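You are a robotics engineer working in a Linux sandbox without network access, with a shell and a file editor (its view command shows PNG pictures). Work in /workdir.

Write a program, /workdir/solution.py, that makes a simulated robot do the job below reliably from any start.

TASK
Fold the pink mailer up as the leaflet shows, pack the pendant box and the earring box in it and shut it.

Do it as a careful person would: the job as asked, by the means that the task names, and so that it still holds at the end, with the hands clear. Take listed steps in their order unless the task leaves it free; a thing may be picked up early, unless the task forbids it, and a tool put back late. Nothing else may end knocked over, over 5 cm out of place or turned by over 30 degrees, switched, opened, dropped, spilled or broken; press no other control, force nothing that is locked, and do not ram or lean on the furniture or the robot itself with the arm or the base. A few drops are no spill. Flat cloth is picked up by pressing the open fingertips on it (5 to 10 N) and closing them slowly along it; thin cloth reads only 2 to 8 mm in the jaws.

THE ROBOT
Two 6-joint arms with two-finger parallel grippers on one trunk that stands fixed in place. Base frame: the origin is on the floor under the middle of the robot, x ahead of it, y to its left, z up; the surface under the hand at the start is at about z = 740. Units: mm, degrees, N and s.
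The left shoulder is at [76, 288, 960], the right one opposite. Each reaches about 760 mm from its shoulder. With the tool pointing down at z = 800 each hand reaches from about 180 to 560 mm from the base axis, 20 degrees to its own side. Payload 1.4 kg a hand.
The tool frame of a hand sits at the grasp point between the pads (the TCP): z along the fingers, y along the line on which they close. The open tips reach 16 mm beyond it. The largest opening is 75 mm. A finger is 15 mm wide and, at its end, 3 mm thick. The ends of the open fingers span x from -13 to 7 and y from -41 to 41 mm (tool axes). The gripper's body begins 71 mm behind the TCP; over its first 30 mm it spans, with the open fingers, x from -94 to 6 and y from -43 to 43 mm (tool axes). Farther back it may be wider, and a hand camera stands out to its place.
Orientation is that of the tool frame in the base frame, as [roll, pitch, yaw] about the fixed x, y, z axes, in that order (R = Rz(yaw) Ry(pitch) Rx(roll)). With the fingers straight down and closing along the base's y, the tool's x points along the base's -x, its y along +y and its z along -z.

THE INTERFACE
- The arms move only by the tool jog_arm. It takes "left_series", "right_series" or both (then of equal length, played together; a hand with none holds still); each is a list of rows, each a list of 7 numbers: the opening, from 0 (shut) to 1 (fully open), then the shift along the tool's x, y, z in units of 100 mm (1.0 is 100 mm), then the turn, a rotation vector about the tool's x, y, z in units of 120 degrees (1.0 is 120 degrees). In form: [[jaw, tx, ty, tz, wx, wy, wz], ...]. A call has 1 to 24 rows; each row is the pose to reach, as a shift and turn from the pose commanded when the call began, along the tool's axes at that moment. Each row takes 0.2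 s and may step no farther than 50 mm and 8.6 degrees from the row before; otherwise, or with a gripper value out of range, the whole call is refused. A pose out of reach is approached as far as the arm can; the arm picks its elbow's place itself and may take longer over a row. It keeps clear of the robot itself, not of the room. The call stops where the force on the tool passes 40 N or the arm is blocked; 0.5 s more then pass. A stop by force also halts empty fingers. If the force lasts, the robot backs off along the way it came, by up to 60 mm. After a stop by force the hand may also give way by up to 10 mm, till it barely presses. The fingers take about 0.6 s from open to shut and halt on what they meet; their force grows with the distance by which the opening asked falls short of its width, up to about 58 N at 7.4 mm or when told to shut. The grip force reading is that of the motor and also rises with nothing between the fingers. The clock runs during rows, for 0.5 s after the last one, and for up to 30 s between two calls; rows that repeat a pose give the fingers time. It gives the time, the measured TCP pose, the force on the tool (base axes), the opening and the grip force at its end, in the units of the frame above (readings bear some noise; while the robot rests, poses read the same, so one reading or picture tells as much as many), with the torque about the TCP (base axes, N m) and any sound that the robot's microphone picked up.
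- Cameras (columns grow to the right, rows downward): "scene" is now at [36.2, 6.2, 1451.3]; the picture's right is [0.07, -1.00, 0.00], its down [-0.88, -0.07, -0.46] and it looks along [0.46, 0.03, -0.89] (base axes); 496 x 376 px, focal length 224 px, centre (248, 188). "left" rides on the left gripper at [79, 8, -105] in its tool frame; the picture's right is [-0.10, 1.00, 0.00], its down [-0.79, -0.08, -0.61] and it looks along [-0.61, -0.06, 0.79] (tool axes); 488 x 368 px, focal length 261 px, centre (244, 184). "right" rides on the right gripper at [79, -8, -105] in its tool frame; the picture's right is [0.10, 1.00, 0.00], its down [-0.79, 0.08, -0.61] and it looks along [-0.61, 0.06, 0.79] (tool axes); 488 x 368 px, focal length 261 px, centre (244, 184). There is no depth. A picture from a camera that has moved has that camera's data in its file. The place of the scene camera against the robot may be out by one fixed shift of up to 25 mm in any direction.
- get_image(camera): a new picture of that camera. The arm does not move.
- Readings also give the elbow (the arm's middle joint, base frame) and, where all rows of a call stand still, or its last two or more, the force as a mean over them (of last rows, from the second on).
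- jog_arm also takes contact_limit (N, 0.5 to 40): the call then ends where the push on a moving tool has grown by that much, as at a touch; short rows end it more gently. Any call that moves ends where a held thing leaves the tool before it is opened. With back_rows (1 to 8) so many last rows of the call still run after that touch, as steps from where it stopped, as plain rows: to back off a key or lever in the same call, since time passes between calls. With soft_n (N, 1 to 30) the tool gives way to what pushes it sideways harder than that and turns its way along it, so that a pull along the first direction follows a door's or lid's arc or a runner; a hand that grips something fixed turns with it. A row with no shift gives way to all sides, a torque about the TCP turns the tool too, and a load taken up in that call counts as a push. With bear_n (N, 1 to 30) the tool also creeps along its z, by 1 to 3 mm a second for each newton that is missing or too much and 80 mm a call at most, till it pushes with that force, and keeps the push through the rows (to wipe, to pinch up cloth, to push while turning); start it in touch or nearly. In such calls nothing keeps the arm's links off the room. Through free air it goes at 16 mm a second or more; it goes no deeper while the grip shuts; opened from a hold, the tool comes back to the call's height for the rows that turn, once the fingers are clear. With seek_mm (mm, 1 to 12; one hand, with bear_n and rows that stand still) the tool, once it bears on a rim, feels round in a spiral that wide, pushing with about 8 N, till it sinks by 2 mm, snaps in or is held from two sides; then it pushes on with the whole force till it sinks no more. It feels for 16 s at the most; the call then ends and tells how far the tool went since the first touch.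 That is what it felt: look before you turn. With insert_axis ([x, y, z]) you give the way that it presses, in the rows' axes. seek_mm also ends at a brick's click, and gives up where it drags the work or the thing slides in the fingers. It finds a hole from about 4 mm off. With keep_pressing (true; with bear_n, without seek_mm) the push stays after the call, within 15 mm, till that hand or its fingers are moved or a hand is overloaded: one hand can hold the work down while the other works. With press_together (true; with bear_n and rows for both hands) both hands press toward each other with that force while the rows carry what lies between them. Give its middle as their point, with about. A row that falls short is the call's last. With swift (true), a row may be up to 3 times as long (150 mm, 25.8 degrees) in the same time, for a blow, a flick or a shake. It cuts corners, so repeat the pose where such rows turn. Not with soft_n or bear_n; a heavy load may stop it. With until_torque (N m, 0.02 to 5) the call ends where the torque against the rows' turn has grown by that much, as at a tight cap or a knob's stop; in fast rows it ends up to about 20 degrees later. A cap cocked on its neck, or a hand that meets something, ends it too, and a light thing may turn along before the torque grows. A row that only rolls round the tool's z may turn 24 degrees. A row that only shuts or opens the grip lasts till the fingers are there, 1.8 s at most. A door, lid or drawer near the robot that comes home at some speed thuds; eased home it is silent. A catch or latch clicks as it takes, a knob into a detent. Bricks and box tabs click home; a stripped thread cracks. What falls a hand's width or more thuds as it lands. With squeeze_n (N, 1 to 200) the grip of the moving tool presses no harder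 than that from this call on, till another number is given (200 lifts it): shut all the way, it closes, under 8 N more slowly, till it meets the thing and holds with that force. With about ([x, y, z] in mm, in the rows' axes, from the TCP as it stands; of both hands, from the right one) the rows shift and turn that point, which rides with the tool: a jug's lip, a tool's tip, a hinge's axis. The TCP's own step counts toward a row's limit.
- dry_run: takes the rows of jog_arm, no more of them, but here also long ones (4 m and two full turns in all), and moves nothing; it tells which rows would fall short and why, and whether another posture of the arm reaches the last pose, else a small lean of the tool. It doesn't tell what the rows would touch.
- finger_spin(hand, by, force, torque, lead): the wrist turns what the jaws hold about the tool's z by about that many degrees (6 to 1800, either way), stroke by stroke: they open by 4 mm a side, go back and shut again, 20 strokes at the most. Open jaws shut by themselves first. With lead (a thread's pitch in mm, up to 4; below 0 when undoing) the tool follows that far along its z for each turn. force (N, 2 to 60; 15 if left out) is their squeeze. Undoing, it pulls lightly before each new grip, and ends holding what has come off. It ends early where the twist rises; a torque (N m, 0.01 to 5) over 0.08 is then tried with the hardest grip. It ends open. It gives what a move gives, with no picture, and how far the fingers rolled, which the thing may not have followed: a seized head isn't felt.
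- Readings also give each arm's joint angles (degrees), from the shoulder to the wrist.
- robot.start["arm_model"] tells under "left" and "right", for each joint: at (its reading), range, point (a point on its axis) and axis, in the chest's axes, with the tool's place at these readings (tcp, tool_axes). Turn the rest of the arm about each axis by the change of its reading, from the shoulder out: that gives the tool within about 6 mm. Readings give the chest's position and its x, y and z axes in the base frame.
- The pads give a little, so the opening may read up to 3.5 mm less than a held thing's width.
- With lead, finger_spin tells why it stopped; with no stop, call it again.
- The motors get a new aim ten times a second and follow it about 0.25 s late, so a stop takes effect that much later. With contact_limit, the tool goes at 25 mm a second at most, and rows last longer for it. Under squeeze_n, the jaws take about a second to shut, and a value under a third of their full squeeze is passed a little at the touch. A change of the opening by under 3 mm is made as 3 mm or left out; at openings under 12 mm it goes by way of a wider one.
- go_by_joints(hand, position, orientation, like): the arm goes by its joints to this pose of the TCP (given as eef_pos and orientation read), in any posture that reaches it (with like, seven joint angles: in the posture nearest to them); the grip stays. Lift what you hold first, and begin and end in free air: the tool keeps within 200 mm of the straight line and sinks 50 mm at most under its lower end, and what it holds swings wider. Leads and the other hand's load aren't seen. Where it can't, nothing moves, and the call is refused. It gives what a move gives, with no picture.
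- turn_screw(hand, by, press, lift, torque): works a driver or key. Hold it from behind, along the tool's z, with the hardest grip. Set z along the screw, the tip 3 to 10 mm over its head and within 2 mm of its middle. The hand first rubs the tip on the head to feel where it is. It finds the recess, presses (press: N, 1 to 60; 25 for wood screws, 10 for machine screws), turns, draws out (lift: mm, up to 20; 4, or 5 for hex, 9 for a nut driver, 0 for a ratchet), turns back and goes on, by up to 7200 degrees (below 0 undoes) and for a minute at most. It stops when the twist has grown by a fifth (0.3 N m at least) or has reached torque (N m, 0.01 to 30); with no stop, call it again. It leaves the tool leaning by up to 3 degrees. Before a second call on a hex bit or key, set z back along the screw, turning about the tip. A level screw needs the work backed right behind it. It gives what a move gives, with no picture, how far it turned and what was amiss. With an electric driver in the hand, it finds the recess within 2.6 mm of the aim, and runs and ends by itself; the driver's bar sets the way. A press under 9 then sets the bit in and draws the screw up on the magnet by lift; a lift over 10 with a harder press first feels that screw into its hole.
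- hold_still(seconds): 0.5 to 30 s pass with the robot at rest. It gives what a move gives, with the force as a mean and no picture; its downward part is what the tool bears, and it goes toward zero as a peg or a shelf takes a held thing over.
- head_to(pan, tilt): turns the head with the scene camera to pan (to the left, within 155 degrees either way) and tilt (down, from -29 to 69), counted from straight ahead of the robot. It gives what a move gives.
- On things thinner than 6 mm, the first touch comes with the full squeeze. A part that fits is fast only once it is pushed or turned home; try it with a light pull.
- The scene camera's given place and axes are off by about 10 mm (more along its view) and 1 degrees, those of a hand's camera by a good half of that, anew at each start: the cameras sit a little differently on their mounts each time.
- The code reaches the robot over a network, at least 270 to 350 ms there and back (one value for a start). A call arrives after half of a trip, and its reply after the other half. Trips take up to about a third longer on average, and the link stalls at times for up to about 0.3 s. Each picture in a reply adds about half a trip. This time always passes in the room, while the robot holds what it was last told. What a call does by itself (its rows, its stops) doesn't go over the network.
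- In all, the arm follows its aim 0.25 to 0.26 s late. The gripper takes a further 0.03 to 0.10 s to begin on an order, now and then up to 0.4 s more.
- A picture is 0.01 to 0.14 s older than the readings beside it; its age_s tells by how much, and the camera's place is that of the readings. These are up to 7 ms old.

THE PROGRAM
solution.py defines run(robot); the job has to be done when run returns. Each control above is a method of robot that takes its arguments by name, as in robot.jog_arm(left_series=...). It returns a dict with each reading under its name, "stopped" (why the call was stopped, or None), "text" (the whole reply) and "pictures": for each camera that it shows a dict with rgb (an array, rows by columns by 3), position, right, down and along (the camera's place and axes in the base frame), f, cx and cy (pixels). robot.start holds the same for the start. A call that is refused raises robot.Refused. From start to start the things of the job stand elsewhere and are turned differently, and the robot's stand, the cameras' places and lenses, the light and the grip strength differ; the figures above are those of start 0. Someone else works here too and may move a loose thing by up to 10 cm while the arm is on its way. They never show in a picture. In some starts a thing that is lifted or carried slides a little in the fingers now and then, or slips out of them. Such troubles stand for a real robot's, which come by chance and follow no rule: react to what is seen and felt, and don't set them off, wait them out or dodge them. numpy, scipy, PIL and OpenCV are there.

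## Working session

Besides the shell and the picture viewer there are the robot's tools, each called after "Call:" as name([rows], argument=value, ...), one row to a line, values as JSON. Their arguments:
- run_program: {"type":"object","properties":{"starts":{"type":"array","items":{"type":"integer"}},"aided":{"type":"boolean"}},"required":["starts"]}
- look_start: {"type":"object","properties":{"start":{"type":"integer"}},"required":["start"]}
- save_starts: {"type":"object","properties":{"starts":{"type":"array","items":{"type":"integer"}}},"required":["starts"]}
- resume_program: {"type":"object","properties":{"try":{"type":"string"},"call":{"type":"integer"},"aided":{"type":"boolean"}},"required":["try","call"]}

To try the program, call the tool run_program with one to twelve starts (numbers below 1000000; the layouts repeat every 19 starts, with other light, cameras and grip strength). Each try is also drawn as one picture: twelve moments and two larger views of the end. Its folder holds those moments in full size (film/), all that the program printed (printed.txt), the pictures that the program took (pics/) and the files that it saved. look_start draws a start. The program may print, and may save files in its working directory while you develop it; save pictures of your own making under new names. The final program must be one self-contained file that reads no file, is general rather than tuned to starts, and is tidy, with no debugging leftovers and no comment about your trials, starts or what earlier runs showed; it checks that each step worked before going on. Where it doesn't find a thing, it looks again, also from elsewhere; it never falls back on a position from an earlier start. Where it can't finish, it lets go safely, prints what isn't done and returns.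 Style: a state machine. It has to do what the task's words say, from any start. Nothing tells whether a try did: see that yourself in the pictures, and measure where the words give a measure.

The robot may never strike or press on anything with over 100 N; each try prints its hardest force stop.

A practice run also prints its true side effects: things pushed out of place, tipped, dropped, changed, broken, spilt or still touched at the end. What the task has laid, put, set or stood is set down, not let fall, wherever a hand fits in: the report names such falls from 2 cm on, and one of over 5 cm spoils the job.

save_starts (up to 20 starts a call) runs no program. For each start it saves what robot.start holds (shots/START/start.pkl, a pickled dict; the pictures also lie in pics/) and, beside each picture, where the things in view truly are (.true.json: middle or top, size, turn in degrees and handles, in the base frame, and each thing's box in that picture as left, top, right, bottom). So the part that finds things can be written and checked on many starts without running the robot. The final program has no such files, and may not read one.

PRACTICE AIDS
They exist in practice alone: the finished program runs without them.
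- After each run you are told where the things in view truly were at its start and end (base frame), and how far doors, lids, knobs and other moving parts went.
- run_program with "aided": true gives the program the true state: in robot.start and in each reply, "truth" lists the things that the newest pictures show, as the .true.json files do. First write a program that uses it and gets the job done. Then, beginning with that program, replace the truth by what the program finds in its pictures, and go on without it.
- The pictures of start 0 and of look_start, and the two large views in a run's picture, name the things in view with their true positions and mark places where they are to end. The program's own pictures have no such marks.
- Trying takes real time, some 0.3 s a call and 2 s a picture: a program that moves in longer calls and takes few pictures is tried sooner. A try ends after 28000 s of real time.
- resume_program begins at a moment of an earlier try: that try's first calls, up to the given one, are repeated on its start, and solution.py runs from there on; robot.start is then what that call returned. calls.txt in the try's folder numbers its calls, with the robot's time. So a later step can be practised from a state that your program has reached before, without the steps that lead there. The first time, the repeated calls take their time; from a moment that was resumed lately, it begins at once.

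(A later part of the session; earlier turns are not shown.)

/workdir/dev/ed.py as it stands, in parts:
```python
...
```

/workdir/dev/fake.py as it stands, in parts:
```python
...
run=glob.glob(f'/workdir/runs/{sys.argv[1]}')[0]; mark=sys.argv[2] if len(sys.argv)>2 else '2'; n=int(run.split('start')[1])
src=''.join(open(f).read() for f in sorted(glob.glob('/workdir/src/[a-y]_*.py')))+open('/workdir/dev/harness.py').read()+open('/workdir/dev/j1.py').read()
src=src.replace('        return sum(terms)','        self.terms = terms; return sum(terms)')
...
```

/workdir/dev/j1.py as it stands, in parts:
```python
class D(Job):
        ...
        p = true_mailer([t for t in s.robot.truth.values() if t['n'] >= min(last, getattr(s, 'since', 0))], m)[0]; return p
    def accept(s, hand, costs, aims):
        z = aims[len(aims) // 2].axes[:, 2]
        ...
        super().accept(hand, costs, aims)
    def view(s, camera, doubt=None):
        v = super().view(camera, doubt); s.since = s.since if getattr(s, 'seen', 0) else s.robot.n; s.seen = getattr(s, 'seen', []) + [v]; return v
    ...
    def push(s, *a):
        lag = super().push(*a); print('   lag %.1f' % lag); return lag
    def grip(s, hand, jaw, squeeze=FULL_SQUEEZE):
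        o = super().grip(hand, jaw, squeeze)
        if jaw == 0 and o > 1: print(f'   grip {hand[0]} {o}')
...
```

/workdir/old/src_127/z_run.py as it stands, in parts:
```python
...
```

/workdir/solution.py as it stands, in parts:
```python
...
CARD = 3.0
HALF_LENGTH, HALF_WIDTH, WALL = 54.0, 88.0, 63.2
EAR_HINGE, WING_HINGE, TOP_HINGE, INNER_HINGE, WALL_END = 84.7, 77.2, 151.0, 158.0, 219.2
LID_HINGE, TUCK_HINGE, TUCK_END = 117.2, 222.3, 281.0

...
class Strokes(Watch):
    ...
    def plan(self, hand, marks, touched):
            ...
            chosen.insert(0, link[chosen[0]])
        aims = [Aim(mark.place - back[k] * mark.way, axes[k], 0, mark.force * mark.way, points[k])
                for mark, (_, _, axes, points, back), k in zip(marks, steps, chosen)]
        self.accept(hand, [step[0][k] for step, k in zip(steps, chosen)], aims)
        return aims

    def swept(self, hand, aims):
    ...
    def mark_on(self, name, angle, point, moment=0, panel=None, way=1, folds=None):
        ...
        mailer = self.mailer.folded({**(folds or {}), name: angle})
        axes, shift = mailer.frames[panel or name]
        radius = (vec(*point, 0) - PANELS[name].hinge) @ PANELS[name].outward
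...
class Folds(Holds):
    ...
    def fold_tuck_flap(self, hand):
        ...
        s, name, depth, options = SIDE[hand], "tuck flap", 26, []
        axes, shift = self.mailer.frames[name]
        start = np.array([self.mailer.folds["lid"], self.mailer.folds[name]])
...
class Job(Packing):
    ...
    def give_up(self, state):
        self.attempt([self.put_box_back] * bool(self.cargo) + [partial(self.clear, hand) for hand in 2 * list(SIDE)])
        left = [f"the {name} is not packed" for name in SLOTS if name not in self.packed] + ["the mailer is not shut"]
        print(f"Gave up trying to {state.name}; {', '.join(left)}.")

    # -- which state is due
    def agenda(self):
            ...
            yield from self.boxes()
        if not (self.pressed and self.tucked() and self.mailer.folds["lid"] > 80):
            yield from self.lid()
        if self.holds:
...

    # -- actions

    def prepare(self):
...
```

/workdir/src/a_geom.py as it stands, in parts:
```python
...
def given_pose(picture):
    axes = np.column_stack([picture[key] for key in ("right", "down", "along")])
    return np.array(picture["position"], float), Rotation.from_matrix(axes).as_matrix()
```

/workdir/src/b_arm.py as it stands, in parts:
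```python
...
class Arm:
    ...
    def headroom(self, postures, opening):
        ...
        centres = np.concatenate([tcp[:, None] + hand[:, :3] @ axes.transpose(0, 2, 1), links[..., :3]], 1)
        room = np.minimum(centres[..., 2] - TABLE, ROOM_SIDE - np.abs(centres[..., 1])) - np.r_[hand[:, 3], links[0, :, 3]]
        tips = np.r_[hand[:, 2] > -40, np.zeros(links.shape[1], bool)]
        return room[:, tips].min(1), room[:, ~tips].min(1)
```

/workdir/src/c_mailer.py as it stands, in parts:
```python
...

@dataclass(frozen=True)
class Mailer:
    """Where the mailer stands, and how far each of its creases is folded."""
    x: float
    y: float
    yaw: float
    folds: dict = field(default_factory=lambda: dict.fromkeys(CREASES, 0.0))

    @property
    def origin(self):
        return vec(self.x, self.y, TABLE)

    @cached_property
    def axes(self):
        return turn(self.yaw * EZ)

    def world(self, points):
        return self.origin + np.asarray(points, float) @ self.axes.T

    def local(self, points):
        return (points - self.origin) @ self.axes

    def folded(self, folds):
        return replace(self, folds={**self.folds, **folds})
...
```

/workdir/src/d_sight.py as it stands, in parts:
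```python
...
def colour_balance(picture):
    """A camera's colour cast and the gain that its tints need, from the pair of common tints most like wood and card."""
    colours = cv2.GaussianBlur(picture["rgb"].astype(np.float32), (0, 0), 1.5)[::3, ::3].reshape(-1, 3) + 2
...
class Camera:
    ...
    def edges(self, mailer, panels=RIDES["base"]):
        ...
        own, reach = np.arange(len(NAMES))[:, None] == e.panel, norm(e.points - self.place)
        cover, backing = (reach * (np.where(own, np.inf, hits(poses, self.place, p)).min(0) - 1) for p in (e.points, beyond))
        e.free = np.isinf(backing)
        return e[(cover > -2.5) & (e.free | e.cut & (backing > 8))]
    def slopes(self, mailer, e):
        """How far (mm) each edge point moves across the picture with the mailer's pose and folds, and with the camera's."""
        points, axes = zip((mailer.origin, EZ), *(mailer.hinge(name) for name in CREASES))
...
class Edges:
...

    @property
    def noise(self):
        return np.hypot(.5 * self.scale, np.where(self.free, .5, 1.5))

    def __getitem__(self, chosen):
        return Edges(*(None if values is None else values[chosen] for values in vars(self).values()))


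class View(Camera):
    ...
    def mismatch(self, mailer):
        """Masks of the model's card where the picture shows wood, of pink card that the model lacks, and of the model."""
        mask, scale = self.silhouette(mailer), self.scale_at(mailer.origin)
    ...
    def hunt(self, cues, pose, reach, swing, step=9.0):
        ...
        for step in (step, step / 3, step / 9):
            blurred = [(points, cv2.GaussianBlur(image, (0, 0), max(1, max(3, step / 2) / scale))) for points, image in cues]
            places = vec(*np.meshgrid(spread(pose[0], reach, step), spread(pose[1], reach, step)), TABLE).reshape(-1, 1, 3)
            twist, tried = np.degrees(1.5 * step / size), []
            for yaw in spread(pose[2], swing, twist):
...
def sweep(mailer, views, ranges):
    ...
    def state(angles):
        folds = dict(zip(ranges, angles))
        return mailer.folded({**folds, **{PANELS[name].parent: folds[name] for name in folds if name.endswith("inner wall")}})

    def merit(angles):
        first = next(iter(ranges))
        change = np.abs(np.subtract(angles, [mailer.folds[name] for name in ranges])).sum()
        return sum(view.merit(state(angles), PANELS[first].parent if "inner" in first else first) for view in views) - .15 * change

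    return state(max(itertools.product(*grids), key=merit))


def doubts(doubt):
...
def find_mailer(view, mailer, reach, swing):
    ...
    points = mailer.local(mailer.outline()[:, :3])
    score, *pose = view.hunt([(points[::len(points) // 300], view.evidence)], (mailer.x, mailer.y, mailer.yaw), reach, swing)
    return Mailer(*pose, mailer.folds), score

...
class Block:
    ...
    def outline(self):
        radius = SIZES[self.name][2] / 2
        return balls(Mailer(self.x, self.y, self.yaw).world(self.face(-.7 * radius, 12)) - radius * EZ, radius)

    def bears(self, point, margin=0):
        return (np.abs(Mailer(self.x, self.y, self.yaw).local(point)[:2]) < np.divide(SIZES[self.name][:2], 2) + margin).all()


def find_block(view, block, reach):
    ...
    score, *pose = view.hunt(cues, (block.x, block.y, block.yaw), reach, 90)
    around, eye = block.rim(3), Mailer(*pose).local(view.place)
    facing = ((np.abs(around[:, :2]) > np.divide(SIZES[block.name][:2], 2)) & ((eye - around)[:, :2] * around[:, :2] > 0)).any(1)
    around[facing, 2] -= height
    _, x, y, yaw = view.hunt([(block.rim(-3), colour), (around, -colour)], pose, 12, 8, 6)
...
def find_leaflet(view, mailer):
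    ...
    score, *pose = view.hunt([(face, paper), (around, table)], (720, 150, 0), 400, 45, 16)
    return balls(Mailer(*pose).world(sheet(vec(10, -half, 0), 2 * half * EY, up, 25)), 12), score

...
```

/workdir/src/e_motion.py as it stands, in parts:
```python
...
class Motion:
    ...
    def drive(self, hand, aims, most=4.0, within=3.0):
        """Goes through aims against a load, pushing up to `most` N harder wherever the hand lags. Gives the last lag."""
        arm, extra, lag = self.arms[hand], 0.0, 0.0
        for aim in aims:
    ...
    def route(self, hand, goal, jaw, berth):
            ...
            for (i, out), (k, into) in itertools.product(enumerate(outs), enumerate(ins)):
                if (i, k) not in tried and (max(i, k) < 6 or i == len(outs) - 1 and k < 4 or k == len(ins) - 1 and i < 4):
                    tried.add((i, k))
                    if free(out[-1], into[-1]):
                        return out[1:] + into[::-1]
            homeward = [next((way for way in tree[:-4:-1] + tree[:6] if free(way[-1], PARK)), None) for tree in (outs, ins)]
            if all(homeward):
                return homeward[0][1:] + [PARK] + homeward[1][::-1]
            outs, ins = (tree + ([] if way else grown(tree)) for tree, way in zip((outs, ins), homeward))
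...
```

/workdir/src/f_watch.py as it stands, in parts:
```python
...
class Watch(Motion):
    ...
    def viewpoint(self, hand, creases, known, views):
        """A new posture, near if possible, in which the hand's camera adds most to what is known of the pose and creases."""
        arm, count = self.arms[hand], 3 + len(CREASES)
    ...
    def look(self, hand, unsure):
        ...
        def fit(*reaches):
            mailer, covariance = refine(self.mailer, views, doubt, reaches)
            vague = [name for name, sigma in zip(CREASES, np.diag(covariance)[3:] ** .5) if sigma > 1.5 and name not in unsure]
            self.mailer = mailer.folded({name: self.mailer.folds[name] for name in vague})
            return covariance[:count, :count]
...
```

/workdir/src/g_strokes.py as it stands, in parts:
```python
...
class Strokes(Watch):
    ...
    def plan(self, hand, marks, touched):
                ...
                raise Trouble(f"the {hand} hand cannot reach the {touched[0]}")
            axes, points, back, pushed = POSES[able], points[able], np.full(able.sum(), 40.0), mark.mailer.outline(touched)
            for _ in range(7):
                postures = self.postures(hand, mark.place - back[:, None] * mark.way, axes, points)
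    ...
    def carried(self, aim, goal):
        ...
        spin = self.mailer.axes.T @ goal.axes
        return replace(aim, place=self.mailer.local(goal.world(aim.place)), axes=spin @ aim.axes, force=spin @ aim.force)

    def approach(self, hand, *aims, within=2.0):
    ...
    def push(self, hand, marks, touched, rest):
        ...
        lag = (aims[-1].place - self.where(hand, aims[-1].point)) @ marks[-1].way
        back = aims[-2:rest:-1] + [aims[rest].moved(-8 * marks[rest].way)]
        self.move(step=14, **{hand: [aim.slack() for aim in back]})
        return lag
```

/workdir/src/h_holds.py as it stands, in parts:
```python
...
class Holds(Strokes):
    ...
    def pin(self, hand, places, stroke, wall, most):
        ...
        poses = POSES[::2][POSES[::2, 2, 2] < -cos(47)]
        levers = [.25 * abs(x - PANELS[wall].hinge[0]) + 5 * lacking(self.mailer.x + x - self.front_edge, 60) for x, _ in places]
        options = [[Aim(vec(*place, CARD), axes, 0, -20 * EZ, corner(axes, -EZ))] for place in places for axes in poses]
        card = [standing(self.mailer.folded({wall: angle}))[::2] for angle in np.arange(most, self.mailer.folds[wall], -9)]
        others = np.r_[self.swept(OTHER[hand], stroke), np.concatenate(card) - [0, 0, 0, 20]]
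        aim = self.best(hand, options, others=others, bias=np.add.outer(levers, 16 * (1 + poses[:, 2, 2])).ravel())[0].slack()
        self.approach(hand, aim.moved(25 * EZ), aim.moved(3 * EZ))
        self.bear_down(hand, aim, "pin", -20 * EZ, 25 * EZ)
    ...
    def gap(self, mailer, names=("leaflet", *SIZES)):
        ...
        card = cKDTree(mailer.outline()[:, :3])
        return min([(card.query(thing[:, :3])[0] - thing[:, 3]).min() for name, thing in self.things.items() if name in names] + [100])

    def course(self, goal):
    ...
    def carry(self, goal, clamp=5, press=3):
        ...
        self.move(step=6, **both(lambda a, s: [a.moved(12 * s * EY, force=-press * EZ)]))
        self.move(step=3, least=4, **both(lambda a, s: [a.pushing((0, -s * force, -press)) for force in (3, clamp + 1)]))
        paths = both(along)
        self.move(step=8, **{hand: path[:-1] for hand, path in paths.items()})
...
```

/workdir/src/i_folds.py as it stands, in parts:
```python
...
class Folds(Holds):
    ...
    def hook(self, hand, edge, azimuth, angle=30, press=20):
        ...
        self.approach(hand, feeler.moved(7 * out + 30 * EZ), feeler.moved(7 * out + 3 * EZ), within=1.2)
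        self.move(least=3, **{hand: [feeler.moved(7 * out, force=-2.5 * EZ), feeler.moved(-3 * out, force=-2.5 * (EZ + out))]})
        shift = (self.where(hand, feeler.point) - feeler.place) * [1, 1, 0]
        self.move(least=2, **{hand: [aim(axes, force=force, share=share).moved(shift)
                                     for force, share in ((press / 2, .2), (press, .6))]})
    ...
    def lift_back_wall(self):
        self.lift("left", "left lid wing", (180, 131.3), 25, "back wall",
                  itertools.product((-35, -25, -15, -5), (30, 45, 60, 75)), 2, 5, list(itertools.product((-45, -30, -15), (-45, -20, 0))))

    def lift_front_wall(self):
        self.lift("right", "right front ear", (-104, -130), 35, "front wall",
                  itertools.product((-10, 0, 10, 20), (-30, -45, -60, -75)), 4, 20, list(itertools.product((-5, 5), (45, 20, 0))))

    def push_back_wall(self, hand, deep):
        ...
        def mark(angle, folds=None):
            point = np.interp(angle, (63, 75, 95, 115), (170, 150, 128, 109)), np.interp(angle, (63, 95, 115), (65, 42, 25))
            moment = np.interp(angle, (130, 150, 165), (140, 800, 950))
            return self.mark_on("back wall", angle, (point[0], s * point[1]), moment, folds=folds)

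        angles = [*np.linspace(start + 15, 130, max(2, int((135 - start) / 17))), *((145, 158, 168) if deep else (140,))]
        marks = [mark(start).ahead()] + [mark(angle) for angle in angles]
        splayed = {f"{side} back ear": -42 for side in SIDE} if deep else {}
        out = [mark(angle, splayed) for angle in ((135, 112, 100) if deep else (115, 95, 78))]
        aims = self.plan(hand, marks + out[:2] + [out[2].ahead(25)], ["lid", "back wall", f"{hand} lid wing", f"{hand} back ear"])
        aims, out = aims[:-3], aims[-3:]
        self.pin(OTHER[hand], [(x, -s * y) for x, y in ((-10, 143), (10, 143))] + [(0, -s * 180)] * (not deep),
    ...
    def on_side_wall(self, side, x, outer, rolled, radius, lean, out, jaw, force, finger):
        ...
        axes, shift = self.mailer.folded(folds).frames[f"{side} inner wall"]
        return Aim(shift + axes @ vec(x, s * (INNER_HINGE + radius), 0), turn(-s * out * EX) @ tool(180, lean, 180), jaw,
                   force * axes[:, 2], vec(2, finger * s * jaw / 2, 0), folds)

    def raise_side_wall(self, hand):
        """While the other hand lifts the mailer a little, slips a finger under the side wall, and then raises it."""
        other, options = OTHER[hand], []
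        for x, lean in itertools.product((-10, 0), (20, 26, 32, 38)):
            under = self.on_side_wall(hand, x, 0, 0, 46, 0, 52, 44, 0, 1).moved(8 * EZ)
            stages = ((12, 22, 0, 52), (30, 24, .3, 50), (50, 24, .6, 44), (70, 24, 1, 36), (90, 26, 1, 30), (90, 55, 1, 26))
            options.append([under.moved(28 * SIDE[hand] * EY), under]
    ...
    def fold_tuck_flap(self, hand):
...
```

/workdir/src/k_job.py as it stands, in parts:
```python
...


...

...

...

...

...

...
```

```bash
cd /workdir && cat > /tmp/e1.py <<'EOF'
exec(open('/workdir/dev/ed.py').read())
sub('b', '''        room = np.minimum(centres[..., 2] - TABLE, ROOM_SIDE - np.abs(centres[..., 1])) - np.r_[hand[:, 3], links[0, :, 3]]
''', '''        radii = np.r_[hand[:, 3], links[0, :, 3]]
        room = np.minimum(centres[..., 2] - TABLE, ROOM_SIDE - np.abs(centres[..., 1])) - radii
''')
sub('d', '''"""A camera's colour cast and the gain that its tints need, from the pair of common tints most like wood and card."""''',
 '''"""A camera's colour cast and the gain that its tints need, from the two common tints most like wood and card."""''',
'''        cover, backing = (reach * (np.where(own, np.inf, hits(poses, self.place, p)).min(0) - 1) for p in (e.points, beyond))
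''', '''        cover, backing = (reach * (np.where(own, np.inf, hits(poses, self.place, targets)).min(0) - 1)
                          for targets in (e.points, beyond))
''',
'''"""How far (mm) each edge point moves across the picture with the mailer's pose and folds, and with the camera's."""''',
'''"""How far (mm) each edge moves across the picture with the mailer's pose and folds, and with the camera."""''',
'''"""Masks of the model's card where the picture shows wood, of pink card that the model lacks, and of the model."""''',
'''"""Masks of the model's card where the picture shows wood, of card that the model lacks, and of the model."""''',
'''            blurred = [(points, cv2.GaussianBlur(image, (0, 0), max(1, max(3, step / 2) / scale))) for points, image in cues]
            places = vec(*np.meshgrid(spread(pose[0], reach, step), spread(pose[1], reach, step)), TABLE).reshape(-1, 1, 3)
''', '''            blur = max(1, max(3, step / 2) / scale)
            blurred = [(points, cv2.GaussianBlur(image, (0, 0), blur)) for points, image in cues]
            grid = np.meshgrid(spread(pose[0], reach, step), spread(pose[1], reach, step))
            places = vec(*grid, TABLE).reshape(-1, 1, 3)
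''',
'''        return mailer.folded({**folds, **{PANELS[name].parent: folds[name] for name in folds if name.endswith("inner wall")}})
''', '''        tops = {PANELS[name].parent: folds[name] for name in folds if name.endswith("inner wall")}
        return mailer.folded(folds | tops)
''',
'''        first = next(iter(ranges))
        change = np.abs(np.subtract(angles, [mailer.folds[name] for name in ranges])).sum()
        return sum(view.merit(state(angles), PANELS[first].parent if "inner" in first else first) for view in views) - .15 * change

''', '''        change = np.abs(np.subtract(angles, [mailer.folds[name] for name in ranges])).sum()
        return sum(view.merit(state(angles), root) for view in views) - .15 * change

    first = next(iter(ranges))
    root = PANELS[first].parent if first.endswith("inner wall") else first
''',
'''    score, *pose = view.hunt([(points[::len(points) // 300], view.evidence)], (mailer.x, mailer.y, mailer.yaw), reach, swing)
''', '''    cues = [(points[::len(points) // 300], view.evidence)]
    score, *pose = view.hunt(cues, (mailer.x, mailer.y, mailer.yaw), reach, swing)
''',
'''    def bears(self, point, margin=0):
        return (np.abs(Mailer(self.x, self.y, self.yaw).local(point)[:2]) < np.divide(SIZES[self.name][:2], 2) + margin).all()
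''', '''    def bears(self, point):
        return (np.abs(self.frame.local(point)[:2]) < np.divide(SIZES[self.name][:2], 2)).all()
''',
'''    @property
    def centre(self):
''', '''    @property
    def frame(self):
        return Frame(self.x, self.y, self.yaw)

    @property
    def centre(self):
''',
'''        return balls(Mailer(self.x, self.y, self.yaw).world(self.face(-.7 * radius, 12)) - radius * EZ, radius)''',
'''        return balls(self.frame.world(self.face(-.7 * radius, 12)) - radius * EZ, radius)''',
'''    around, eye = block.rim(3), Mailer(*pose).local(view.place)
    facing = ((np.abs(around[:, :2]) > np.divide(SIZES[block.name][:2], 2)) & ((eye - around)[:, :2] * around[:, :2] > 0)).any(1)
''', '''    around, eye = block.rim(3), Frame(*pose).local(view.place)
    outside = np.abs(around[:, :2]) > np.divide(SIZES[block.name][:2], 2)
    facing = (outside & ((eye - around)[:, :2] * around[:, :2] > 0)).any(1)
''',
'''balls(Mailer(*pose).world(sheet(vec(10, -half, 0)''', '''balls(Frame(*pose).world(sheet(vec(10, -half, 0)''')
sub('c', '''@dataclass(frozen=True)
class Mailer:
    """Where the mailer stands, and how far each of its creases is folded."""
    x: float
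    y: float
    yaw: float
    folds: dict = field(default_factory=lambda: dict.fromkeys(CREASES, 0.0))

    @property
    def origin(self):
        return vec(self.x, self.y, TABLE)

    @cached_property
    def axes(self):
        return turn(self.yaw * EZ)

    def world(self, points):
        return self.origin + np.asarray(points, float) @ self.axes.T

    def local(self, points):
        return (points - self.origin) @ self.axes

''', '''@dataclass(frozen=True)
class Mailer(Frame):
    """Where the mailer stands, and how far each of its creases is folded."""
    folds: dict = field(default_factory=lambda: dict.fromkeys(CREASES, 0.0))

''')
sub('a', '''    return np.array(picture["position"], float), Rotation.from_matrix(axes).as_matrix()

''', '''    return np.array(picture["position"], float), Rotation.from_matrix(axes).as_matrix()


@dataclass(frozen=True)
class Frame:
    """The frame of a thing that stands on the table."""
    x: float
    y: float
    yaw: float

    @property
    def origin(self):
        return vec(self.x, self.y, TABLE)

    @cached_property
    def axes(self):
        return turn(self.yaw * EZ)

    def world(self, points):
        return self.origin + np.asarray(points, float) @ self.axes.T

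    def local(self, points):
        return (points - self.origin) @ self.axes

''')
sub('e', '''"""Goes through aims against a load, pushing up to `most` N harder wherever the hand lags. Gives the last lag."""
        arm, extra, lag = self.arms[hand], 0.0, 0.0''', '''"""Goes through aims against a load, pushing up to `most` N harder wherever the hand lags."""
        arm, extra = self.arms[hand], 0.0''',
'''                    break
        return lag
''', '''                    break
''',
'''                if (i, k) not in tried and (max(i, k) < 6 or i == len(outs) - 1 and k < 4 or k == len(ins) - 1 and i < 4):
''', '''                newest = i == len(outs) - 1 and k < 4 or k == len(ins) - 1 and i < 4
                if (i, k) not in tried and (max(i, k) < 6 or newest):
''',
'''            homeward = [next((way for way in tree[:-4:-1] + tree[:6] if free(way[-1], PARK)), None) for tree in (outs, ins)]
''', '''            homeward = [next((way for way in tree[:-4:-1] + tree[:6] if free(way[-1], PARK)), None)
                        for tree in (outs, ins)]
''')
sub('f', '''"""A new posture, near if possible, in which the hand's camera adds most to what is known of the pose and creases."""''',
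'''"""A new posture, near if possible, in which the camera adds most to what is known of pose and creases."""''',
'''            vague = [name for name, sigma in zip(CREASES, np.diag(covariance)[3:] ** .5) if sigma > 1.5 and name not in unsure]
''', '''            sigmas = np.diag(covariance)[3:] ** .5
            vague = [name for name, sigma in zip(CREASES, sigmas) if sigma > 1.5 and name not in unsure]
''')
sub('g', '''            axes, points, back, pushed = POSES[able], points[able], np.full(able.sum(), 40.0), mark.mailer.outline(touched)
''', '''            axes, points = POSES[able], points[able]
            back, pushed = np.full(able.sum(), 40.0), mark.mailer.outline(touched)
''',
'''        return replace(aim, place=self.mailer.local(goal.world(aim.place)), axes=spin @ aim.axes, force=spin @ aim.force)
''', '''        place = self.mailer.local(goal.world(aim.place))
        return replace(aim, place=place, axes=spin @ aim.axes, force=spin @ aim.force)
''',
'''        back = aims[-2:rest:-1] + [aims[rest].moved(-8 * marks[rest].way)]
''', '''        back = aims[-2:rest:-1] + [aims[rest].moved(-max(8 - marks[rest].gap, 0) * marks[rest].way)]
''')
sub('h', '''        levers = [.25 * abs(x - PANELS[wall].hinge[0]) + 5 * lacking(self.mailer.x + x - self.front_edge, 60) for x, _ in places]
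''', '''        levers = [.25 * abs(x - PANELS[wall].hinge[0]) + 5 * lacking(self.mailer.x + x - self.front_edge, 60)
                  for x, _ in places]
''',
'''        card = [standing(self.mailer.folded({wall: angle}))[::2] for angle in np.arange(most, self.mailer.folds[wall], -9)]
''', '''        card = [standing(self.mailer.folded({wall: angle}))[::2]
                for angle in np.arange(most, self.mailer.folds[wall], -9)]
''',
'''        aim = self.best(hand, options, others=others, bias=np.add.outer(levers, 16 * (1 + poses[:, 2, 2])).ravel())[0].slack()
''', '''        bias = np.add.outer(levers, 16 * (1 + poses[:, 2, 2])).ravel()
        aim = self.best(hand, options, others=others, bias=bias)[0].slack()
''',
'''        return min([(card.query(thing[:, :3])[0] - thing[:, 3]).min() for name, thing in self.things.items() if name in names] + [100])
''', '''        things = [thing for name, thing in self.things.items() if name in names]
        return min([(card.query(thing[:, :3])[0] - thing[:, 3]).min() for thing in things] + [100])
''',
'''        self.move(step=3, least=4, **both(lambda a, s: [a.pushing((0, -s * force, -press)) for force in (3, clamp + 1)]))
''', '''        self.move(step=3, least=4, **both(lambda a, s: [a.pushing((0, -s * f, -press)) for f in (3, clamp + 1)]))
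''')
sub('i', '''        self.move(least=3, **{hand: [feeler.moved(7 * out, force=-2.5 * EZ), feeler.moved(-3 * out, force=-2.5 * (EZ + out))]})
''', '''        self.move(least=3, **{hand: [feeler.moved(7 * out, force=-2.5 * EZ),
                                     feeler.moved(-3 * out, force=-2.5 * (EZ + out))]})
''',
'''        self.lift("left", "left lid wing", (180, 131.3), 25, "back wall",
                  itertools.product((-35, -25, -15, -5), (30, 45, 60, 75)), 2, 5, list(itertools.product((-45, -30, -15), (-45, -20, 0))))
''', '''        self.lift("left", "left lid wing", (180, 131.3), depth=25, wall="back wall", force=2, squeeze=5,
                  grips=itertools.product((-35, -25, -15, -5), (30, 45, 60, 75)),
                  pins=list(itertools.product((-45, -30, -15), (-45, -20, 0))))
''',
'''        self.lift("right", "right front ear", (-104, -130), 35, "front wall",
                  itertools.product((-10, 0, 10, 20), (-30, -45, -60, -75)), 4, 20, list(itertools.product((-5, 5), (45, 20, 0))))
''', '''        self.lift("right", "right front ear", (-104, -130), depth=35, wall="front wall", force=4, squeeze=20,
                  grips=itertools.product((-10, 0, 10, 20), (-30, -45, -60, -75)),
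                  pins=list(itertools.product((-5, 5), (45, 20, 0))))
''',
'''            point = np.interp(angle, (63, 75, 95, 115), (170, 150, 128, 109)), np.interp(angle, (63, 95, 115), (65, 42, 25))
            moment = np.interp(angle, (130, 150, 165), (140, 800, 950))
            return self.mark_on("back wall", angle, (point[0], s * point[1]), moment, folds=folds)

        angles = [*np.linspace(start + 15, 130, max(2, int((135 - start) / 17))), *((145, 158, 168) if deep else (140,))]
''', '''            x = np.interp(angle, (63, 75, 95, 115), (170, 150, 128, 109))
            y = np.interp(angle, (63, 95, 115), (65, 42, 25))
            moment = np.interp(angle, (130, 150, 165), (140, 800, 950))
            return self.mark_on("back wall", angle, (x, s * y), moment, folds=folds)

        angles = list(np.linspace(start + 15, 130, max(2, int((135 - start) / 17))))
        angles += [145, 158, 168] if deep else [140]
''',
'''        aims = self.plan(hand, marks + out[:2] + [out[2].ahead(25)], ["lid", "back wall", f"{hand} lid wing", f"{hand} back ear"])
''', '''        touched = ["lid", "back wall", f"{hand} lid wing", f"{hand} back ear"]
        aims = self.plan(hand, marks + out[:2] + [out[2].ahead(25)], touched)
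''',
'''        return Aim(shift + axes @ vec(x, s * (INNER_HINGE + radius), 0), turn(-s * out * EX) @ tool(180, lean, 180), jaw,
                   force * axes[:, 2], vec(2, finger * s * jaw / 2, 0), folds)
''', '''        return Aim(shift + axes @ vec(x, s * (INNER_HINGE + radius), 0), turn(-s * out * EX) @ tool(180, lean, 180),
                   jaw, force * axes[:, 2], vec(2, finger * s * jaw / 2, 0), folds)
''',
'''        other, options = OTHER[hand], []
''', '''        other, options = OTHER[hand], []
        stages = (12, 22, 0, 52), (30, 24, .3, 50), (50, 24, .6, 44), (70, 24, 1, 36), (90, 26, 1, 30), (90, 55, 1, 26)
''',
'''            stages = ((12, 22, 0, 52), (30, 24, .3, 50), (50, 24, .6, 44), (70, 24, 1, 36), (90, 26, 1, 30), (90, 55, 1, 26))
''', '',
'''                        force=-force * self.mailer.folded({"lid": lid}).frames["lid"][0][:, 2]) for lid, tuck, force in stages])
''', '''                        force=-force * self.mailer.folded({"lid": lid}).frames["lid"][0][:, 2])
                for lid, tuck, force in stages])
''',
'''        stages = [(start - 28, 0, 0), (start, 0, 0)] + [
            (angle, 1.8 + .4 * (angle > 100), np.interp(angle, (42, 125), (7, -2))) for angle in np.linspace(start + 20, 125, 6)]
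''', '''        stages = [(start - 28, 0, 0), (start, 0, 0)]
        stages += [(angle, 1.8 + .4 * (angle > 100), np.interp(angle, (42, 125), (7, -2)))
                   for angle in np.linspace(start + 20, 125, 6)]
''',
'''            onto = [replace(self.by_one_finger(aims[0], -1, "tuck flap", {"lid": angle}, (TUCK_HINGE + 43, y, 0)), folds={})
                    for angle in (lid - 12, lid)]
''', '''            onto = [replace(self.by_one_finger(aims[0], -1, "tuck flap", {"lid": angle}, (TUCK_HINGE + 43, y, 0)),
                            folds={}) for angle in (lid - 12, lid)]
''',
'''.moved(45 * EZ)]})

''' if False else '''[aims[-1].slack(), aims[-1].slack().moved(45 * EZ)]})
''', '''[aims[-1].slack(), aims[-1].slack().moved(45 * EZ)]})

''')
sub('j', '''            if self.pick_out(self.view("scene"), Block(name, 420, 0, 0, 0), 380) and self.look_down(hand, self.blocks[name], 60):
''', '''            glimpsed = self.pick_out(self.view("scene"), Block(name, 420, 0, 0, 0), 380)
            if glimpsed and self.look_down(hand, self.blocks[name], 60):
''', '''self.mailer.local(Mailer(block.x, block.y, block.yaw).world(block.face(0, 100)))''', '''self.mailer.local(block.frame.world(block.face(0, 100)))''')
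sub('k', '''        beyond = [self.x[0] - x, y - self.y[1], front_edge + self.depth - x, np.hypot(x - FAR_REACH[0], y - FAR_REACH[1]) - self.reach]
        return ((x - self.x[1]) / 25) ** 2 + ((y - self.y[0]) / 60) ** 2 + sum((np.maximum(b, 0) / 4) ** 2 for b in beyond)
''', '''        beyond = [self.x[0] - x, y - self.y[1], front_edge + self.depth - x,
                  np.hypot(x - FAR_REACH[0], y - FAR_REACH[1]) - self.reach]
        return ((x - self.x[1]) / 25) ** 2 + ((y - self.y[0]) / 60) ** 2 + sum((max(b, 0) / 4) ** 2 for b in beyond)
''',
'''                yield State("fold the tuck flap", "right", partial(self.fold_tuck_flap, "right"), {"lid": -6, "tuck flap": 57})
''', '''                yield State("fold the tuck flap", "right", partial(self.fold_tuck_flap, "right"),
                            {"lid": -6, "tuck flap": 57})
''',
'''            yield State(f"hold the {hand} {kind}", hand, partial(take, hand), {}, self.holding(OTHER[hand]) != "clasp", False)
''', '''            yield State(f"hold the {hand} {kind}", hand, partial(take, hand),
                        alone=self.holding(OTHER[hand]) != "clasp", checked=False)
''',
'''        amiss = norm(goal.origin - self.mailer.origin) > 12 and self.unfit(station, self.mailer) > self.unfit(station, goal) + 4
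''', '''        gain = self.unfit(station, self.mailer) - self.unfit(station, goal)
        amiss = norm(goal.origin - self.mailer.origin) > 12 and gain > 4
''',
'''                hand = next((side for side in sides if self.holding(side) == "wall"), sides[-1 if self.mailer.y > 120 else 0])
''', '''                nearer = sides[-1 if self.mailer.y > 120 else 0]
                hand = next((side for side in sides if self.holding(side) == "wall"), nearer)
''',
'''        yield State(CREASE, "left", partial''', '''        if self.attempts[CREASE]:
            yield from self.placed(FAR)
        yield State(CREASE, "left", partial''',
'''            except (Trouble, self.robot.Refused) as trouble:''', '''            except self.mishaps as trouble:''',
'''            with suppress(Trouble, self.robot.Refused):''', '''            with suppress(*self.mishaps):''',
'''        self.unsure, self.last_hand = None, "left"
''', '''        self.unsure, self.last_hand = None, "left"
        self.mishaps = Trouble, robot.Refused, ValueError  # the last, from a fit that has nothing to go on
''',
'''{"left lid wing": 11}, True)''', '''{"left lid wing": 11}, alone=True)''',
'''"left lid wing": 18}, True)''', '''"left lid wing": 18}, alone=True)''',
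'''{"back wall": 70, "lid": 0}, True)''', '''{"back wall": 70, "lid": 0}, alone=True)''',
'''{"right front ear": 11}, True)''', '''{"right front ear": 11}, alone=True)''',
'''"right front ear": 18}, True)''', '''"right front ear": 18}, alone=True)''',
'''"right back ear": -28}, True)''', '''"right back ear": -28}, alone=True)''',
'''{"front wall": 89}, True)''', '''{"front wall": 89}, alone=True)''',
'''yield State(f"put the {self.cargo.name} back", self.cargo.hand, self.put_box_back, {}, True, False)''',
'''yield State(f"put the {self.cargo.name} back", self.cargo.hand, self.put_box_back,
                            alone=True, checked=False)''',
'''partial(self.take_box, hand, name), {}, True, False)''', '''partial(self.take_box, hand, name), alone=True, checked=False)''',
'''partial(self.carry, goal), {}, True)''', '''partial(self.carry, goal), alone=True)''',
'''partial(self.push_back_wall, "left", False)''', '''partial(self.push_back_wall, "left", deep=False)''',
'''partial(self.push_back_wall, "left", True)''', '''partial(self.push_back_wall, "left", deep=True)''')
EOF
python3 /tmp/e1.py && awk 'length>120{print FILENAME":"FNR": "length}' src/*.py; cat src/[a-y]_*.py src/z_run.py > /tmp/final.py; python3 - <<'EOF'
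import ast,re,collections
src=open('/tmp/final.py').read(); t=ast.parse(src)
names=collections.Counter(re.findall(r'\b\w+\b',src))
for n in ast.walk(t):
    if isinstance(n,(ast.FunctionDef,ast.ClassDef)) and names[n.name]<2: print('unused',n.name)
    if isinstance(n,ast.Assign) and n.col_offset==0:
        for x in ast.walk(n.targets[0]):
            if isinstance(x,ast.Name) and names[x.id]<2: print('unused const',x.id)
    if isinstance(n,ast.FunctionDef):
        seg=ast.get_source_segment(src,n); c=collections.Counter(re.findall(r'\b\w+\b',seg))
        for x in ast.walk(n):
            if isinstance(x,ast.Name) and isinstance(x.ctx,ast.Store) and c[x.id]<2 and x.id!='_': print('unused local',n.name,x.id)
            if isinstance(x,ast.arg) and c[x.arg]<2 and x.arg!='self': print('unused arg',n.name,x.arg)
    if isinstance(n,(ast.Import,ast.ImportFrom)):
        for a in n.names:
            if names[a.asname or a.name]<2: print('unused import',a.name)
print(re.findall(r'[^\n]\n\n# -----[^\n]*',src), len(src.splitlines()))
exec(src)
EOF
grep -n "panel=\|\.bears\|def accept\|self.accept" src/*.py
```

```text
unused const WALL
unused const TUCK_END
unused __post_init__
unused __getitem__
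unused arg accept aims
[] 2517
src/g_strokes.py:71:        self.accept(hand, costs[chosen], options[chosen])
src/g_strokes.py:74:    def accept(self, hand, costs, aims):
src/g_strokes.py:109:        self.accept(hand, [step[0][k] for step, k in zip(steps, chosen)], aims)
src/g_strokes.py:115:    def mark_on(self, name, angle, point, moment=0, panel=None, way=1, folds=None):
src/h_holds.py:176:        self.accept("left", [left[0]], [left[1]])
src/h_holds.py:177:        self.accept("right", [right[0]], [right[1]])
src/j_pack.py:31:        return SIZES["board"][2] if "board" in self.blocks and self.blocks["board"].bears(point) else 0
```

```bash
cd /workdir && grep -ln "\bWALL\b\|TUCK_END" dev/*.py; cat > /tmp/e2.py <<'EOF'
exec(open('/workdir/dev/ed.py').read())
sub('c', 'HALF_LENGTH, HALF_WIDTH, WALL = 54.0, 88.0, 63.2', 'HALF_LENGTH, HALF_WIDTH = 54.0, 88.0', 'LID_HINGE, TUCK_HINGE, TUCK_END = 117.2, 222.3, 281.0', 'LID_HINGE, TUCK_HINGE = 117.2, 222.3')
sub('g', 'self.accept(hand, costs[chosen], options[chosen])', 'self.accept(hand, costs[chosen])', 'def accept(self, hand, costs, aims):', 'def accept(self, hand, costs):',
'''        aims = [Aim(mark.place - back[k] * mark.way, axes[k], 0, mark.force * mark.way, points[k])
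                for mark, (_, _, axes, points, back), k in zip(marks, steps, chosen)]
        self.accept(hand, [step[0][k] for step, k in zip(steps, chosen)], aims)
        return aims
''', '''        self.accept(hand, [step[0][k] for step, k in zip(steps, chosen)])
        return [Aim(mark.place - back[k] * mark.way, axes[k], 0, mark.force * mark.way, points[k])
                for mark, (_, _, axes, points, back), k in zip(marks, steps, chosen)]
''', 'moment=0, panel=None, way=1', 'moment=0, way=1', 'mailer.frames[panel or name]', 'mailer.frames[name]')
sub('h', '''        self.accept("left", [left[0]], [left[1]])
        self.accept("right", [right[0]], [right[1]])
''', '''        self.accept("left", [left[0]])
        self.accept("right", [right[0]])
''')
sub('k', '''        left = [f"the {name} is not packed" for name in SLOTS if name not in self.packed] + ["the mailer is not shut"]
        print(f"Gave up trying to {state.name}; {', '.join(left)}.")
''', '''        undone = [] if all(map(self.latched, SIDE)) else ["the mailer is not folded up"]
        undone += [f"the {name} is not packed" for name in SLOTS if name not in self.packed]
        undone += ["the hands are not clear" if self.is_shut() else "the mailer is not shut"]
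        print(f"Gave up trying to {state.name}; {', '.join(undone)}.")
''', '''        if not (self.pressed and self.tucked() and self.mailer.folds["lid"] > 80):
''', '''        if not self.is_shut():
''', '''    # -- actions
''', '''    def is_shut(self):
        return self.pressed and self.tucked() and self.mailer.folds["lid"] > 80

    # -- actions
''')
between('dev/j1.py', '    def accept(s, hand', '    def view(s', '''    def accept(s, hand, costs):
        s.costs = np.minimum(costs, 999).round().astype(int)
        if max(costs) > 25: print(f'   plan {hand[0]} cost', s.costs)
        super().accept(hand, costs)
''')
EOF
python3 /tmp/e2.py && python3 dev/mk.py j1 && python3 -c "exec(open('solution.py').read())"
```

```text
(no output)
```

Call:
run_program(starts=[62,63,64,65,66,67,68,69,70,71], aided=true)

```text
start 62: the program ran to its end; ended at 0 s after 0 calls; force stops 0; side effects: none; picture: runs/135_start62/film.png
truly, at the start (base frame, mm): pink mailer middle [367.0, 188.0, 741.0], turned -124.0 degrees; pendant box middle [294.0, -219.0, 757.0], turned 175.0 degrees; pink mailer inside top [370.0, 186.0, 743.0], turned -124.0 degrees; earring box middle [304.0, -114.0, 757.0], turned 175.0 degrees; pink mailer right front ear middle [237.0, 144.0, 741.0], turned to -0.0 degrees (shut 90.0, open 0.0); pink mailer front wall middle [296.0, 235.0, 741.0], turned to 0.0 degrees (shut 90.0, open 0.0); pink mailer right outer wall middle [300.0, 88.0, 741.0], turned to -0.0 degrees (shut 90.0, open 0.0); pink mailer right wall top middle [281.0, 59.0, 741.0], turned to 0.0 degrees (shut 90.0, open 0.0); pink mailer right inner wall middle [262.0, 31.0, 741.0], turned to 0.0 degrees (shut 90.0, open 0.0); pink mailer right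 back ear middle [377.0, 51.0, 741.0], turned to 0.0 degrees (shut 90.0, open 0.0); pink mailer back wall middle [438.0, 140.0, 741.0], turned to -0.0 degrees (shut 90.0, open 0.0); pink mailer left front ear middle [358.0, 325.0, 741.0], turned to -0.0 degrees (shut 90.0, open 0.0); pink mailer left outer wall middle [434.0, 288.0, 741.0], turned to -0.0 degrees (shut 90.0, open 0.0); pink mailer left back ear middle [497.0, 232.0, 741.0], turned to 0.0 degrees (shut 90.0, open 0.0); pink mailer left wall top middle [453.0, 317.0, 741.0], turned to 0.0 degrees (shut 90.0, open 0.0); pink mailer right lid wing middle [453.0, 10.0, 741.0], turned to 0.0 degrees (shut 90.0, open 0.0)
truly, at the end (base frame, mm): pink mailer middle [367.0, 188.0, 741.0], turned -124.0 degrees; pendant box middle [294.0, -219.0, 757.0], turned 175.0 degrees; pink mailer inside top [370.0, 186.0, 743.0], turned -124.0 degrees; earring box middle [304.0, -114.0, 757.0], turned 175.0 degrees; pink mailer right front ear middle [237.0, 144.0, 741.0], turned to -0.0 degrees (shut 90.0, open 0.0); pink mailer front wall middle [296.0, 235.0, 741.0], turned to 0.0 degrees (shut 90.0, open 0.0); pink mailer right outer wall middle [300.0, 88.0, 741.0], turned to -0.0 degrees (shut 90.0, open 0.0); pink mailer right wall top middle [281.0, 59.0, 741.0], turned to 0.0 degrees (shut 90.0, open 0.0); pink mailer right inner wall middle [262.0, 31.0, 741.0], turned to 0.0 degrees (shut 90.0, open 0.0); pink mailer right back ear middle [377.0, 51.0, 741.0], turned to 0.0 degrees (shut 90.0, open 0.0); pink mailer back wall middle [438.0, 140.0, 741.0], turned to -0.0 degrees (shut 90.0, open 0.0); pink mailer left front ear middle [358.0, 325.0, 741.0], turned to -0.0 degrees (shut 90.0, open 0.0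); pink mailer left outer wall middle [434.0, 288.0, 741.0], turned to -0.0 degrees (shut 90.0, open 0.0); pink mailer left back ear middle [497.0, 232.0, 741.0], turned to 0.0 degrees (shut 90.0, open 0.0); pink mailer left wall top middle [453.0, 317.0, 741.0], turned to 0.0 degrees (shut 90.0, open 0.0); pink mailer right lid wing middle [453.0, 10.0, 741.0], turned to 0.0 degrees (shut 90.0, open 0.0)
truly, parts that move: pink mailer right front ear turns from 90 (shut) to 0 (open) degrees: -0 at the start, -0 to -0 on the way, -0 at the end; pink mailer front wall turns from 90 (shut) to 0 (open) degrees: 0 at the start, 0 to 0 on the way, 0 at the end; pink mailer right outer wall turns from 90 (shut) to 0 (open) degrees: -0 at the start, -0 to -0 on the way, -0 at the end; pink mailer right wall top turns from 90 (shut) to 0 (open) degrees: 0 at the start, 0 to 0 on the way, 0 at the end; pink mailer right inner wall turns from 90 (shut) to 0 (open) degrees: 0 at the start, 0 to 0 on the way, 0 at the end; pink mailer right back ear turns from 90 (shut) to 0 (open) degrees: 0 at the start, 0 to 0 on the way, 0 at the end; pink mailer back wall turns from 90 (shut) to 0 (open) degrees: -0 at the start, -0 to -0 on the way, -0 at the end; pink mailer left front ear turns from 90 (shut) to 0 (open) degrees: -0 at the start, -0 to -0 on the way, -0 at the end

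start 63: the program ran to its end; ended at 0 s after 0 calls; force stops 0; side effects: none; picture: runs/135_start63/film.png
truly, at the start (base frame, mm): pink mailer middle [495.0, 218.0, 741.0], turned -101.0 degrees; pendant box middle [577.0, -188.0, 757.0], turned 157.0 degrees; pink mailer inside top [498.0, 217.0, 743.0], turned -101.0 degrees; earring box middle [618.0, -91.0, 757.0], turned 157.0 degrees; pink mailer front wall middle [411.0, 234.0, 741.0], turned to 0.0 degrees (shut 90.0, open 0.0); pink mailer right front ear middle [392.0, 127.0, 741.0], turned to -0.0 degrees (shut 90.0, open 0.0); pink mailer left front ear middle [432.0, 340.0, 741.0], turned to -0.0 degrees (shut 90.0, open 0.0); pink mailer right outer wall middle [472.0, 100.0, 741.0], turned to -0.0 degrees (shut 90.0, open 0.0); pink mailer left outer wall middle [517.0, 336.0, 741.0], turned to -0.0 degrees (shut 90.0, open 0.0); pink mailer right wall top middle [466.0, 66.0, 741.0], turned to 0.0 degrees (shut 90.0, open 0.0); pink mailer left wall top middle [523.0, 370.0, 741.0], turned to 0.0 degrees (shut 90.0, open 0.0); pink mailer right inner wall middle [460.0, 32.0, 741.0], turned to 0.0 degrees (shut 90.0, open 0.0); pink mailer back wall middle [579.0, 202.0, 741.0], turned to -0.0 degrees (shut 90.0, open 0.0); pink mailer left inner wall middle [529.0, 404.0, 741.0], turned to 0.0 degrees (shut 90.0, open 0.0); pink mailer right back ear middle [557.0, 96.0, 741.0], turned to 0.0 degrees (shut 90.0, open 0.0); pink mailer left back ear middle [597.0, 309.0, 741.0], turned to 0.0 degrees (shut 90.0, open 0.0)
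truly, at the end (base frame, mm): pink mailer middle [495.0, 218.0, 741.0], turned -101.0 degrees; pendant box middle [577.0, -188.0, 757.0], turned 157.0 degrees; pink mailer inside top [498.0, 217.0, 743.0], turned -101.0 degrees; earring box middle [618.0, -91.0, 757.0], turned 157.0 degrees; pink mailer front wall middle [411.0, 234.0, 741.0], turned to 0.0 degrees (shut 90.0, open 0.0); pink mailer right front ear middle [392.0, 127.0, 741.0], turned to -0.0 degrees (shut 90.0, open 0.0); pink mailer left front ear middle [432.0, 340.0, 741.0], turned to -0.0 degrees (shut 90.0, open 0.0); pink mailer right outer wall middle [472.0, 100.0, 741.0], turned to -0.0 degrees (shut 90.0, open 0.0); pink mailer left outer wall middle [517.0, 336.0, 741.0], turned to -0.0 degrees (shut 90.0, open 0.0); pink mailer right wall top middle [466.0, 66.0, 741.0], turned to 0.0 degrees (shut 90.0, open 0.0); pink mailer left wall top middle [523.0, 370.0, 741.0], turned to 0.0 degrees (shut 90.0, open 0.0); pink mailer right inner wall middle [460.0, 32.0, 741.0], turned to 0.0 degrees (shut 90.0, open 0.0); pink mailer back wall middle [579.0, 202.0, 741.0], turned to -0.0 degrees (shut 90.0, open 0.0); pink mailer left inner wall middle [529.0, 404.0, 741.0], turned to 0.0 degrees (shut 90.0, open 0.0); pink mailer right back ear middle [557.0, 96.0, 741.0], turned to 0.0 degrees (shut 90.0, open 0.0); pink mailer left back ear middle [597.0, 309.0, 741.0], turned to 0.0 degrees (shut 90.0, open 0.0)
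truly, parts that move: pink mailer front wall turns from 90 (shut) to 0 (open) degrees: 0 at the start, 0 to 0 on the way, 0 at the end; pink mailer right front ear turns from 90 (shut) to 0 (open) degrees: -0 at the start, -0 to -0 on the way, -0 at the end; pink mailer left front ear turns from 90 (shut) to 0 (open) degrees: -0 at the start, -0 to -0 on the way, -0 at the end; pink mailer right outer wall turns from 90 (shut) to 0 (open) degrees: -0 at the start, -0 to -0 on the way, -0 at the end; pink mailer left outer wall turns from 90 (shut) to 0 (open) degrees: -0 at the start, -0 to -0 on the way, -0 at the end; pink mailer right wall top turns from 90 (shut) to 0 (open) degrees: 0 at the start, 0 to 0 on the way, 0 at the end; pink mailer left wall top turns from 90 (shut) to 0 (open) degrees: 0 at the start, 0 to 0 on the way, 0 at the end; pink mailer right inner wall turns from 90 (shut) to 0 (open) degrees: 0 at the start, 0 to 0 on the way, 0 at the end

start 64: the program ran to its end; ended at 0 s after 0 calls; force stops 0; side effects: none; picture: runs/135_start64/film.png
truly, at the start (base frame, mm): pink mailer middle [290.0, 56.0, 741.0], turned -68.0 degrees; pendant box middle [389.0, -315.0, 757.0], turned -173.0 degrees; pink mailer inside top [293.0, 57.0, 743.0], turned -68.0 degrees; earring box middle [376.0, -210.0, 757.0], turned -173.0 degrees; order board middle [383.0, -265.0, 744.0], turned -173.0 degrees; pink mailer front wall middle [211.0, 24.0, 741.0], turned to 0.0 degrees (shut 90.0, open 0.0); pink mailer back wall middle [369.0, 88.0, 741.0], turned to -0.0 degrees (shut 90.0, open 0.0); pink mailer right outer wall middle [335.0, -55.0, 741.0], turned to -0.0 degrees (shut 90.0, open 0.0); pink mailer left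 outer wall middle [245.0, 167.0, 741.0], turned to -0.0 degrees (shut 90.0, open 0.0); pink mailer right front ear middle [252.0, -76.0, 741.0], turned to -0.0 degrees (shut 90.0, open 0.0); pink mailer left front ear middle [171.0, 125.0, 741.0], turned to -0.0 degrees (shut 90.0, open 0.0); pink mailer right back ear middle [408.0, -14.0, 741.0], turned to 0.0 degrees (shut 90.0, open 0.0); pink mailer left back ear middle [327.0, 188.0, 741.0], turned to 0.0 degrees (shut 90.0, open 0.0); pink mailer right wall top middle [348.0, -88.0, 741.0], turned to 0.0 degrees (shut 90.0, open 0.0); pink mailer left wall top middle [232.0, 199.0, 741.0], turned to 0.0 degrees (shut 90.0, open 0.0); pink mailer right inner wall middle [360.0, -120.0, 741.0], turned to 0.0 degrees (shut 90.0, open 0.0)
truly, at the end (base frame, mm): pink mailer middle [290.0, 56.0, 741.0], turned -68.0 degrees; pendant box middle [389.0, -315.0, 757.0], turned -173.0 degrees; pink mailer inside top [293.0, 57.0, 743.0], turned -68.0 degrees; earring box middle [376.0, -210.0, 757.0], turned -173.0 degrees; order board middle [383.0, -265.0, 744.0], turned -173.0 degrees; pink mailer front wall middle [211.0, 24.0, 741.0], turned to 0.0 degrees (shut 90.0, open 0.0); pink mailer back wall middle [369.0, 88.0, 741.0], turned to -0.0 degrees (shut 90.0, open 0.0); pink mailer right outer wall middle [335.0, -55.0, 741.0], turned to -0.0 degrees (shut 90.0, open 0.0); pink mailer left outer wall middle [245.0, 167.0, 741.0], turned to -0.0 degrees (shut 90.0, open 0.0); pink mailer right front ear middle [252.0, -76.0, 741.0], turned to -0.0 degrees (shut 90.0, open 0.0); pink mailer left front ear middle [171.0, 125.0, 741.0], turned to -0.0 degrees (shut 90.0, open 0.0); pink mailer right back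 ear middle [408.0, -14.0, 741.0], turned to 0.0 degrees (shut 90.0, open 0.0); pink mailer left back ear middle [327.0, 188.0, 741.0], turned to 0.0 degrees (shut 90.0, open 0.0); pink mailer right wall top middle [348.0, -88.0, 741.0], turned to 0.0 degrees (shut 90.0, open 0.0); pink mailer left wall top middle [232.0, 199.0, 741.0], turned to 0.0 degrees (shut 90.0, open 0.0); pink mailer right inner wall middle [360.0, -120.0, 741.0], turned to 0.0 degrees (shut 90.0, open 0.0)
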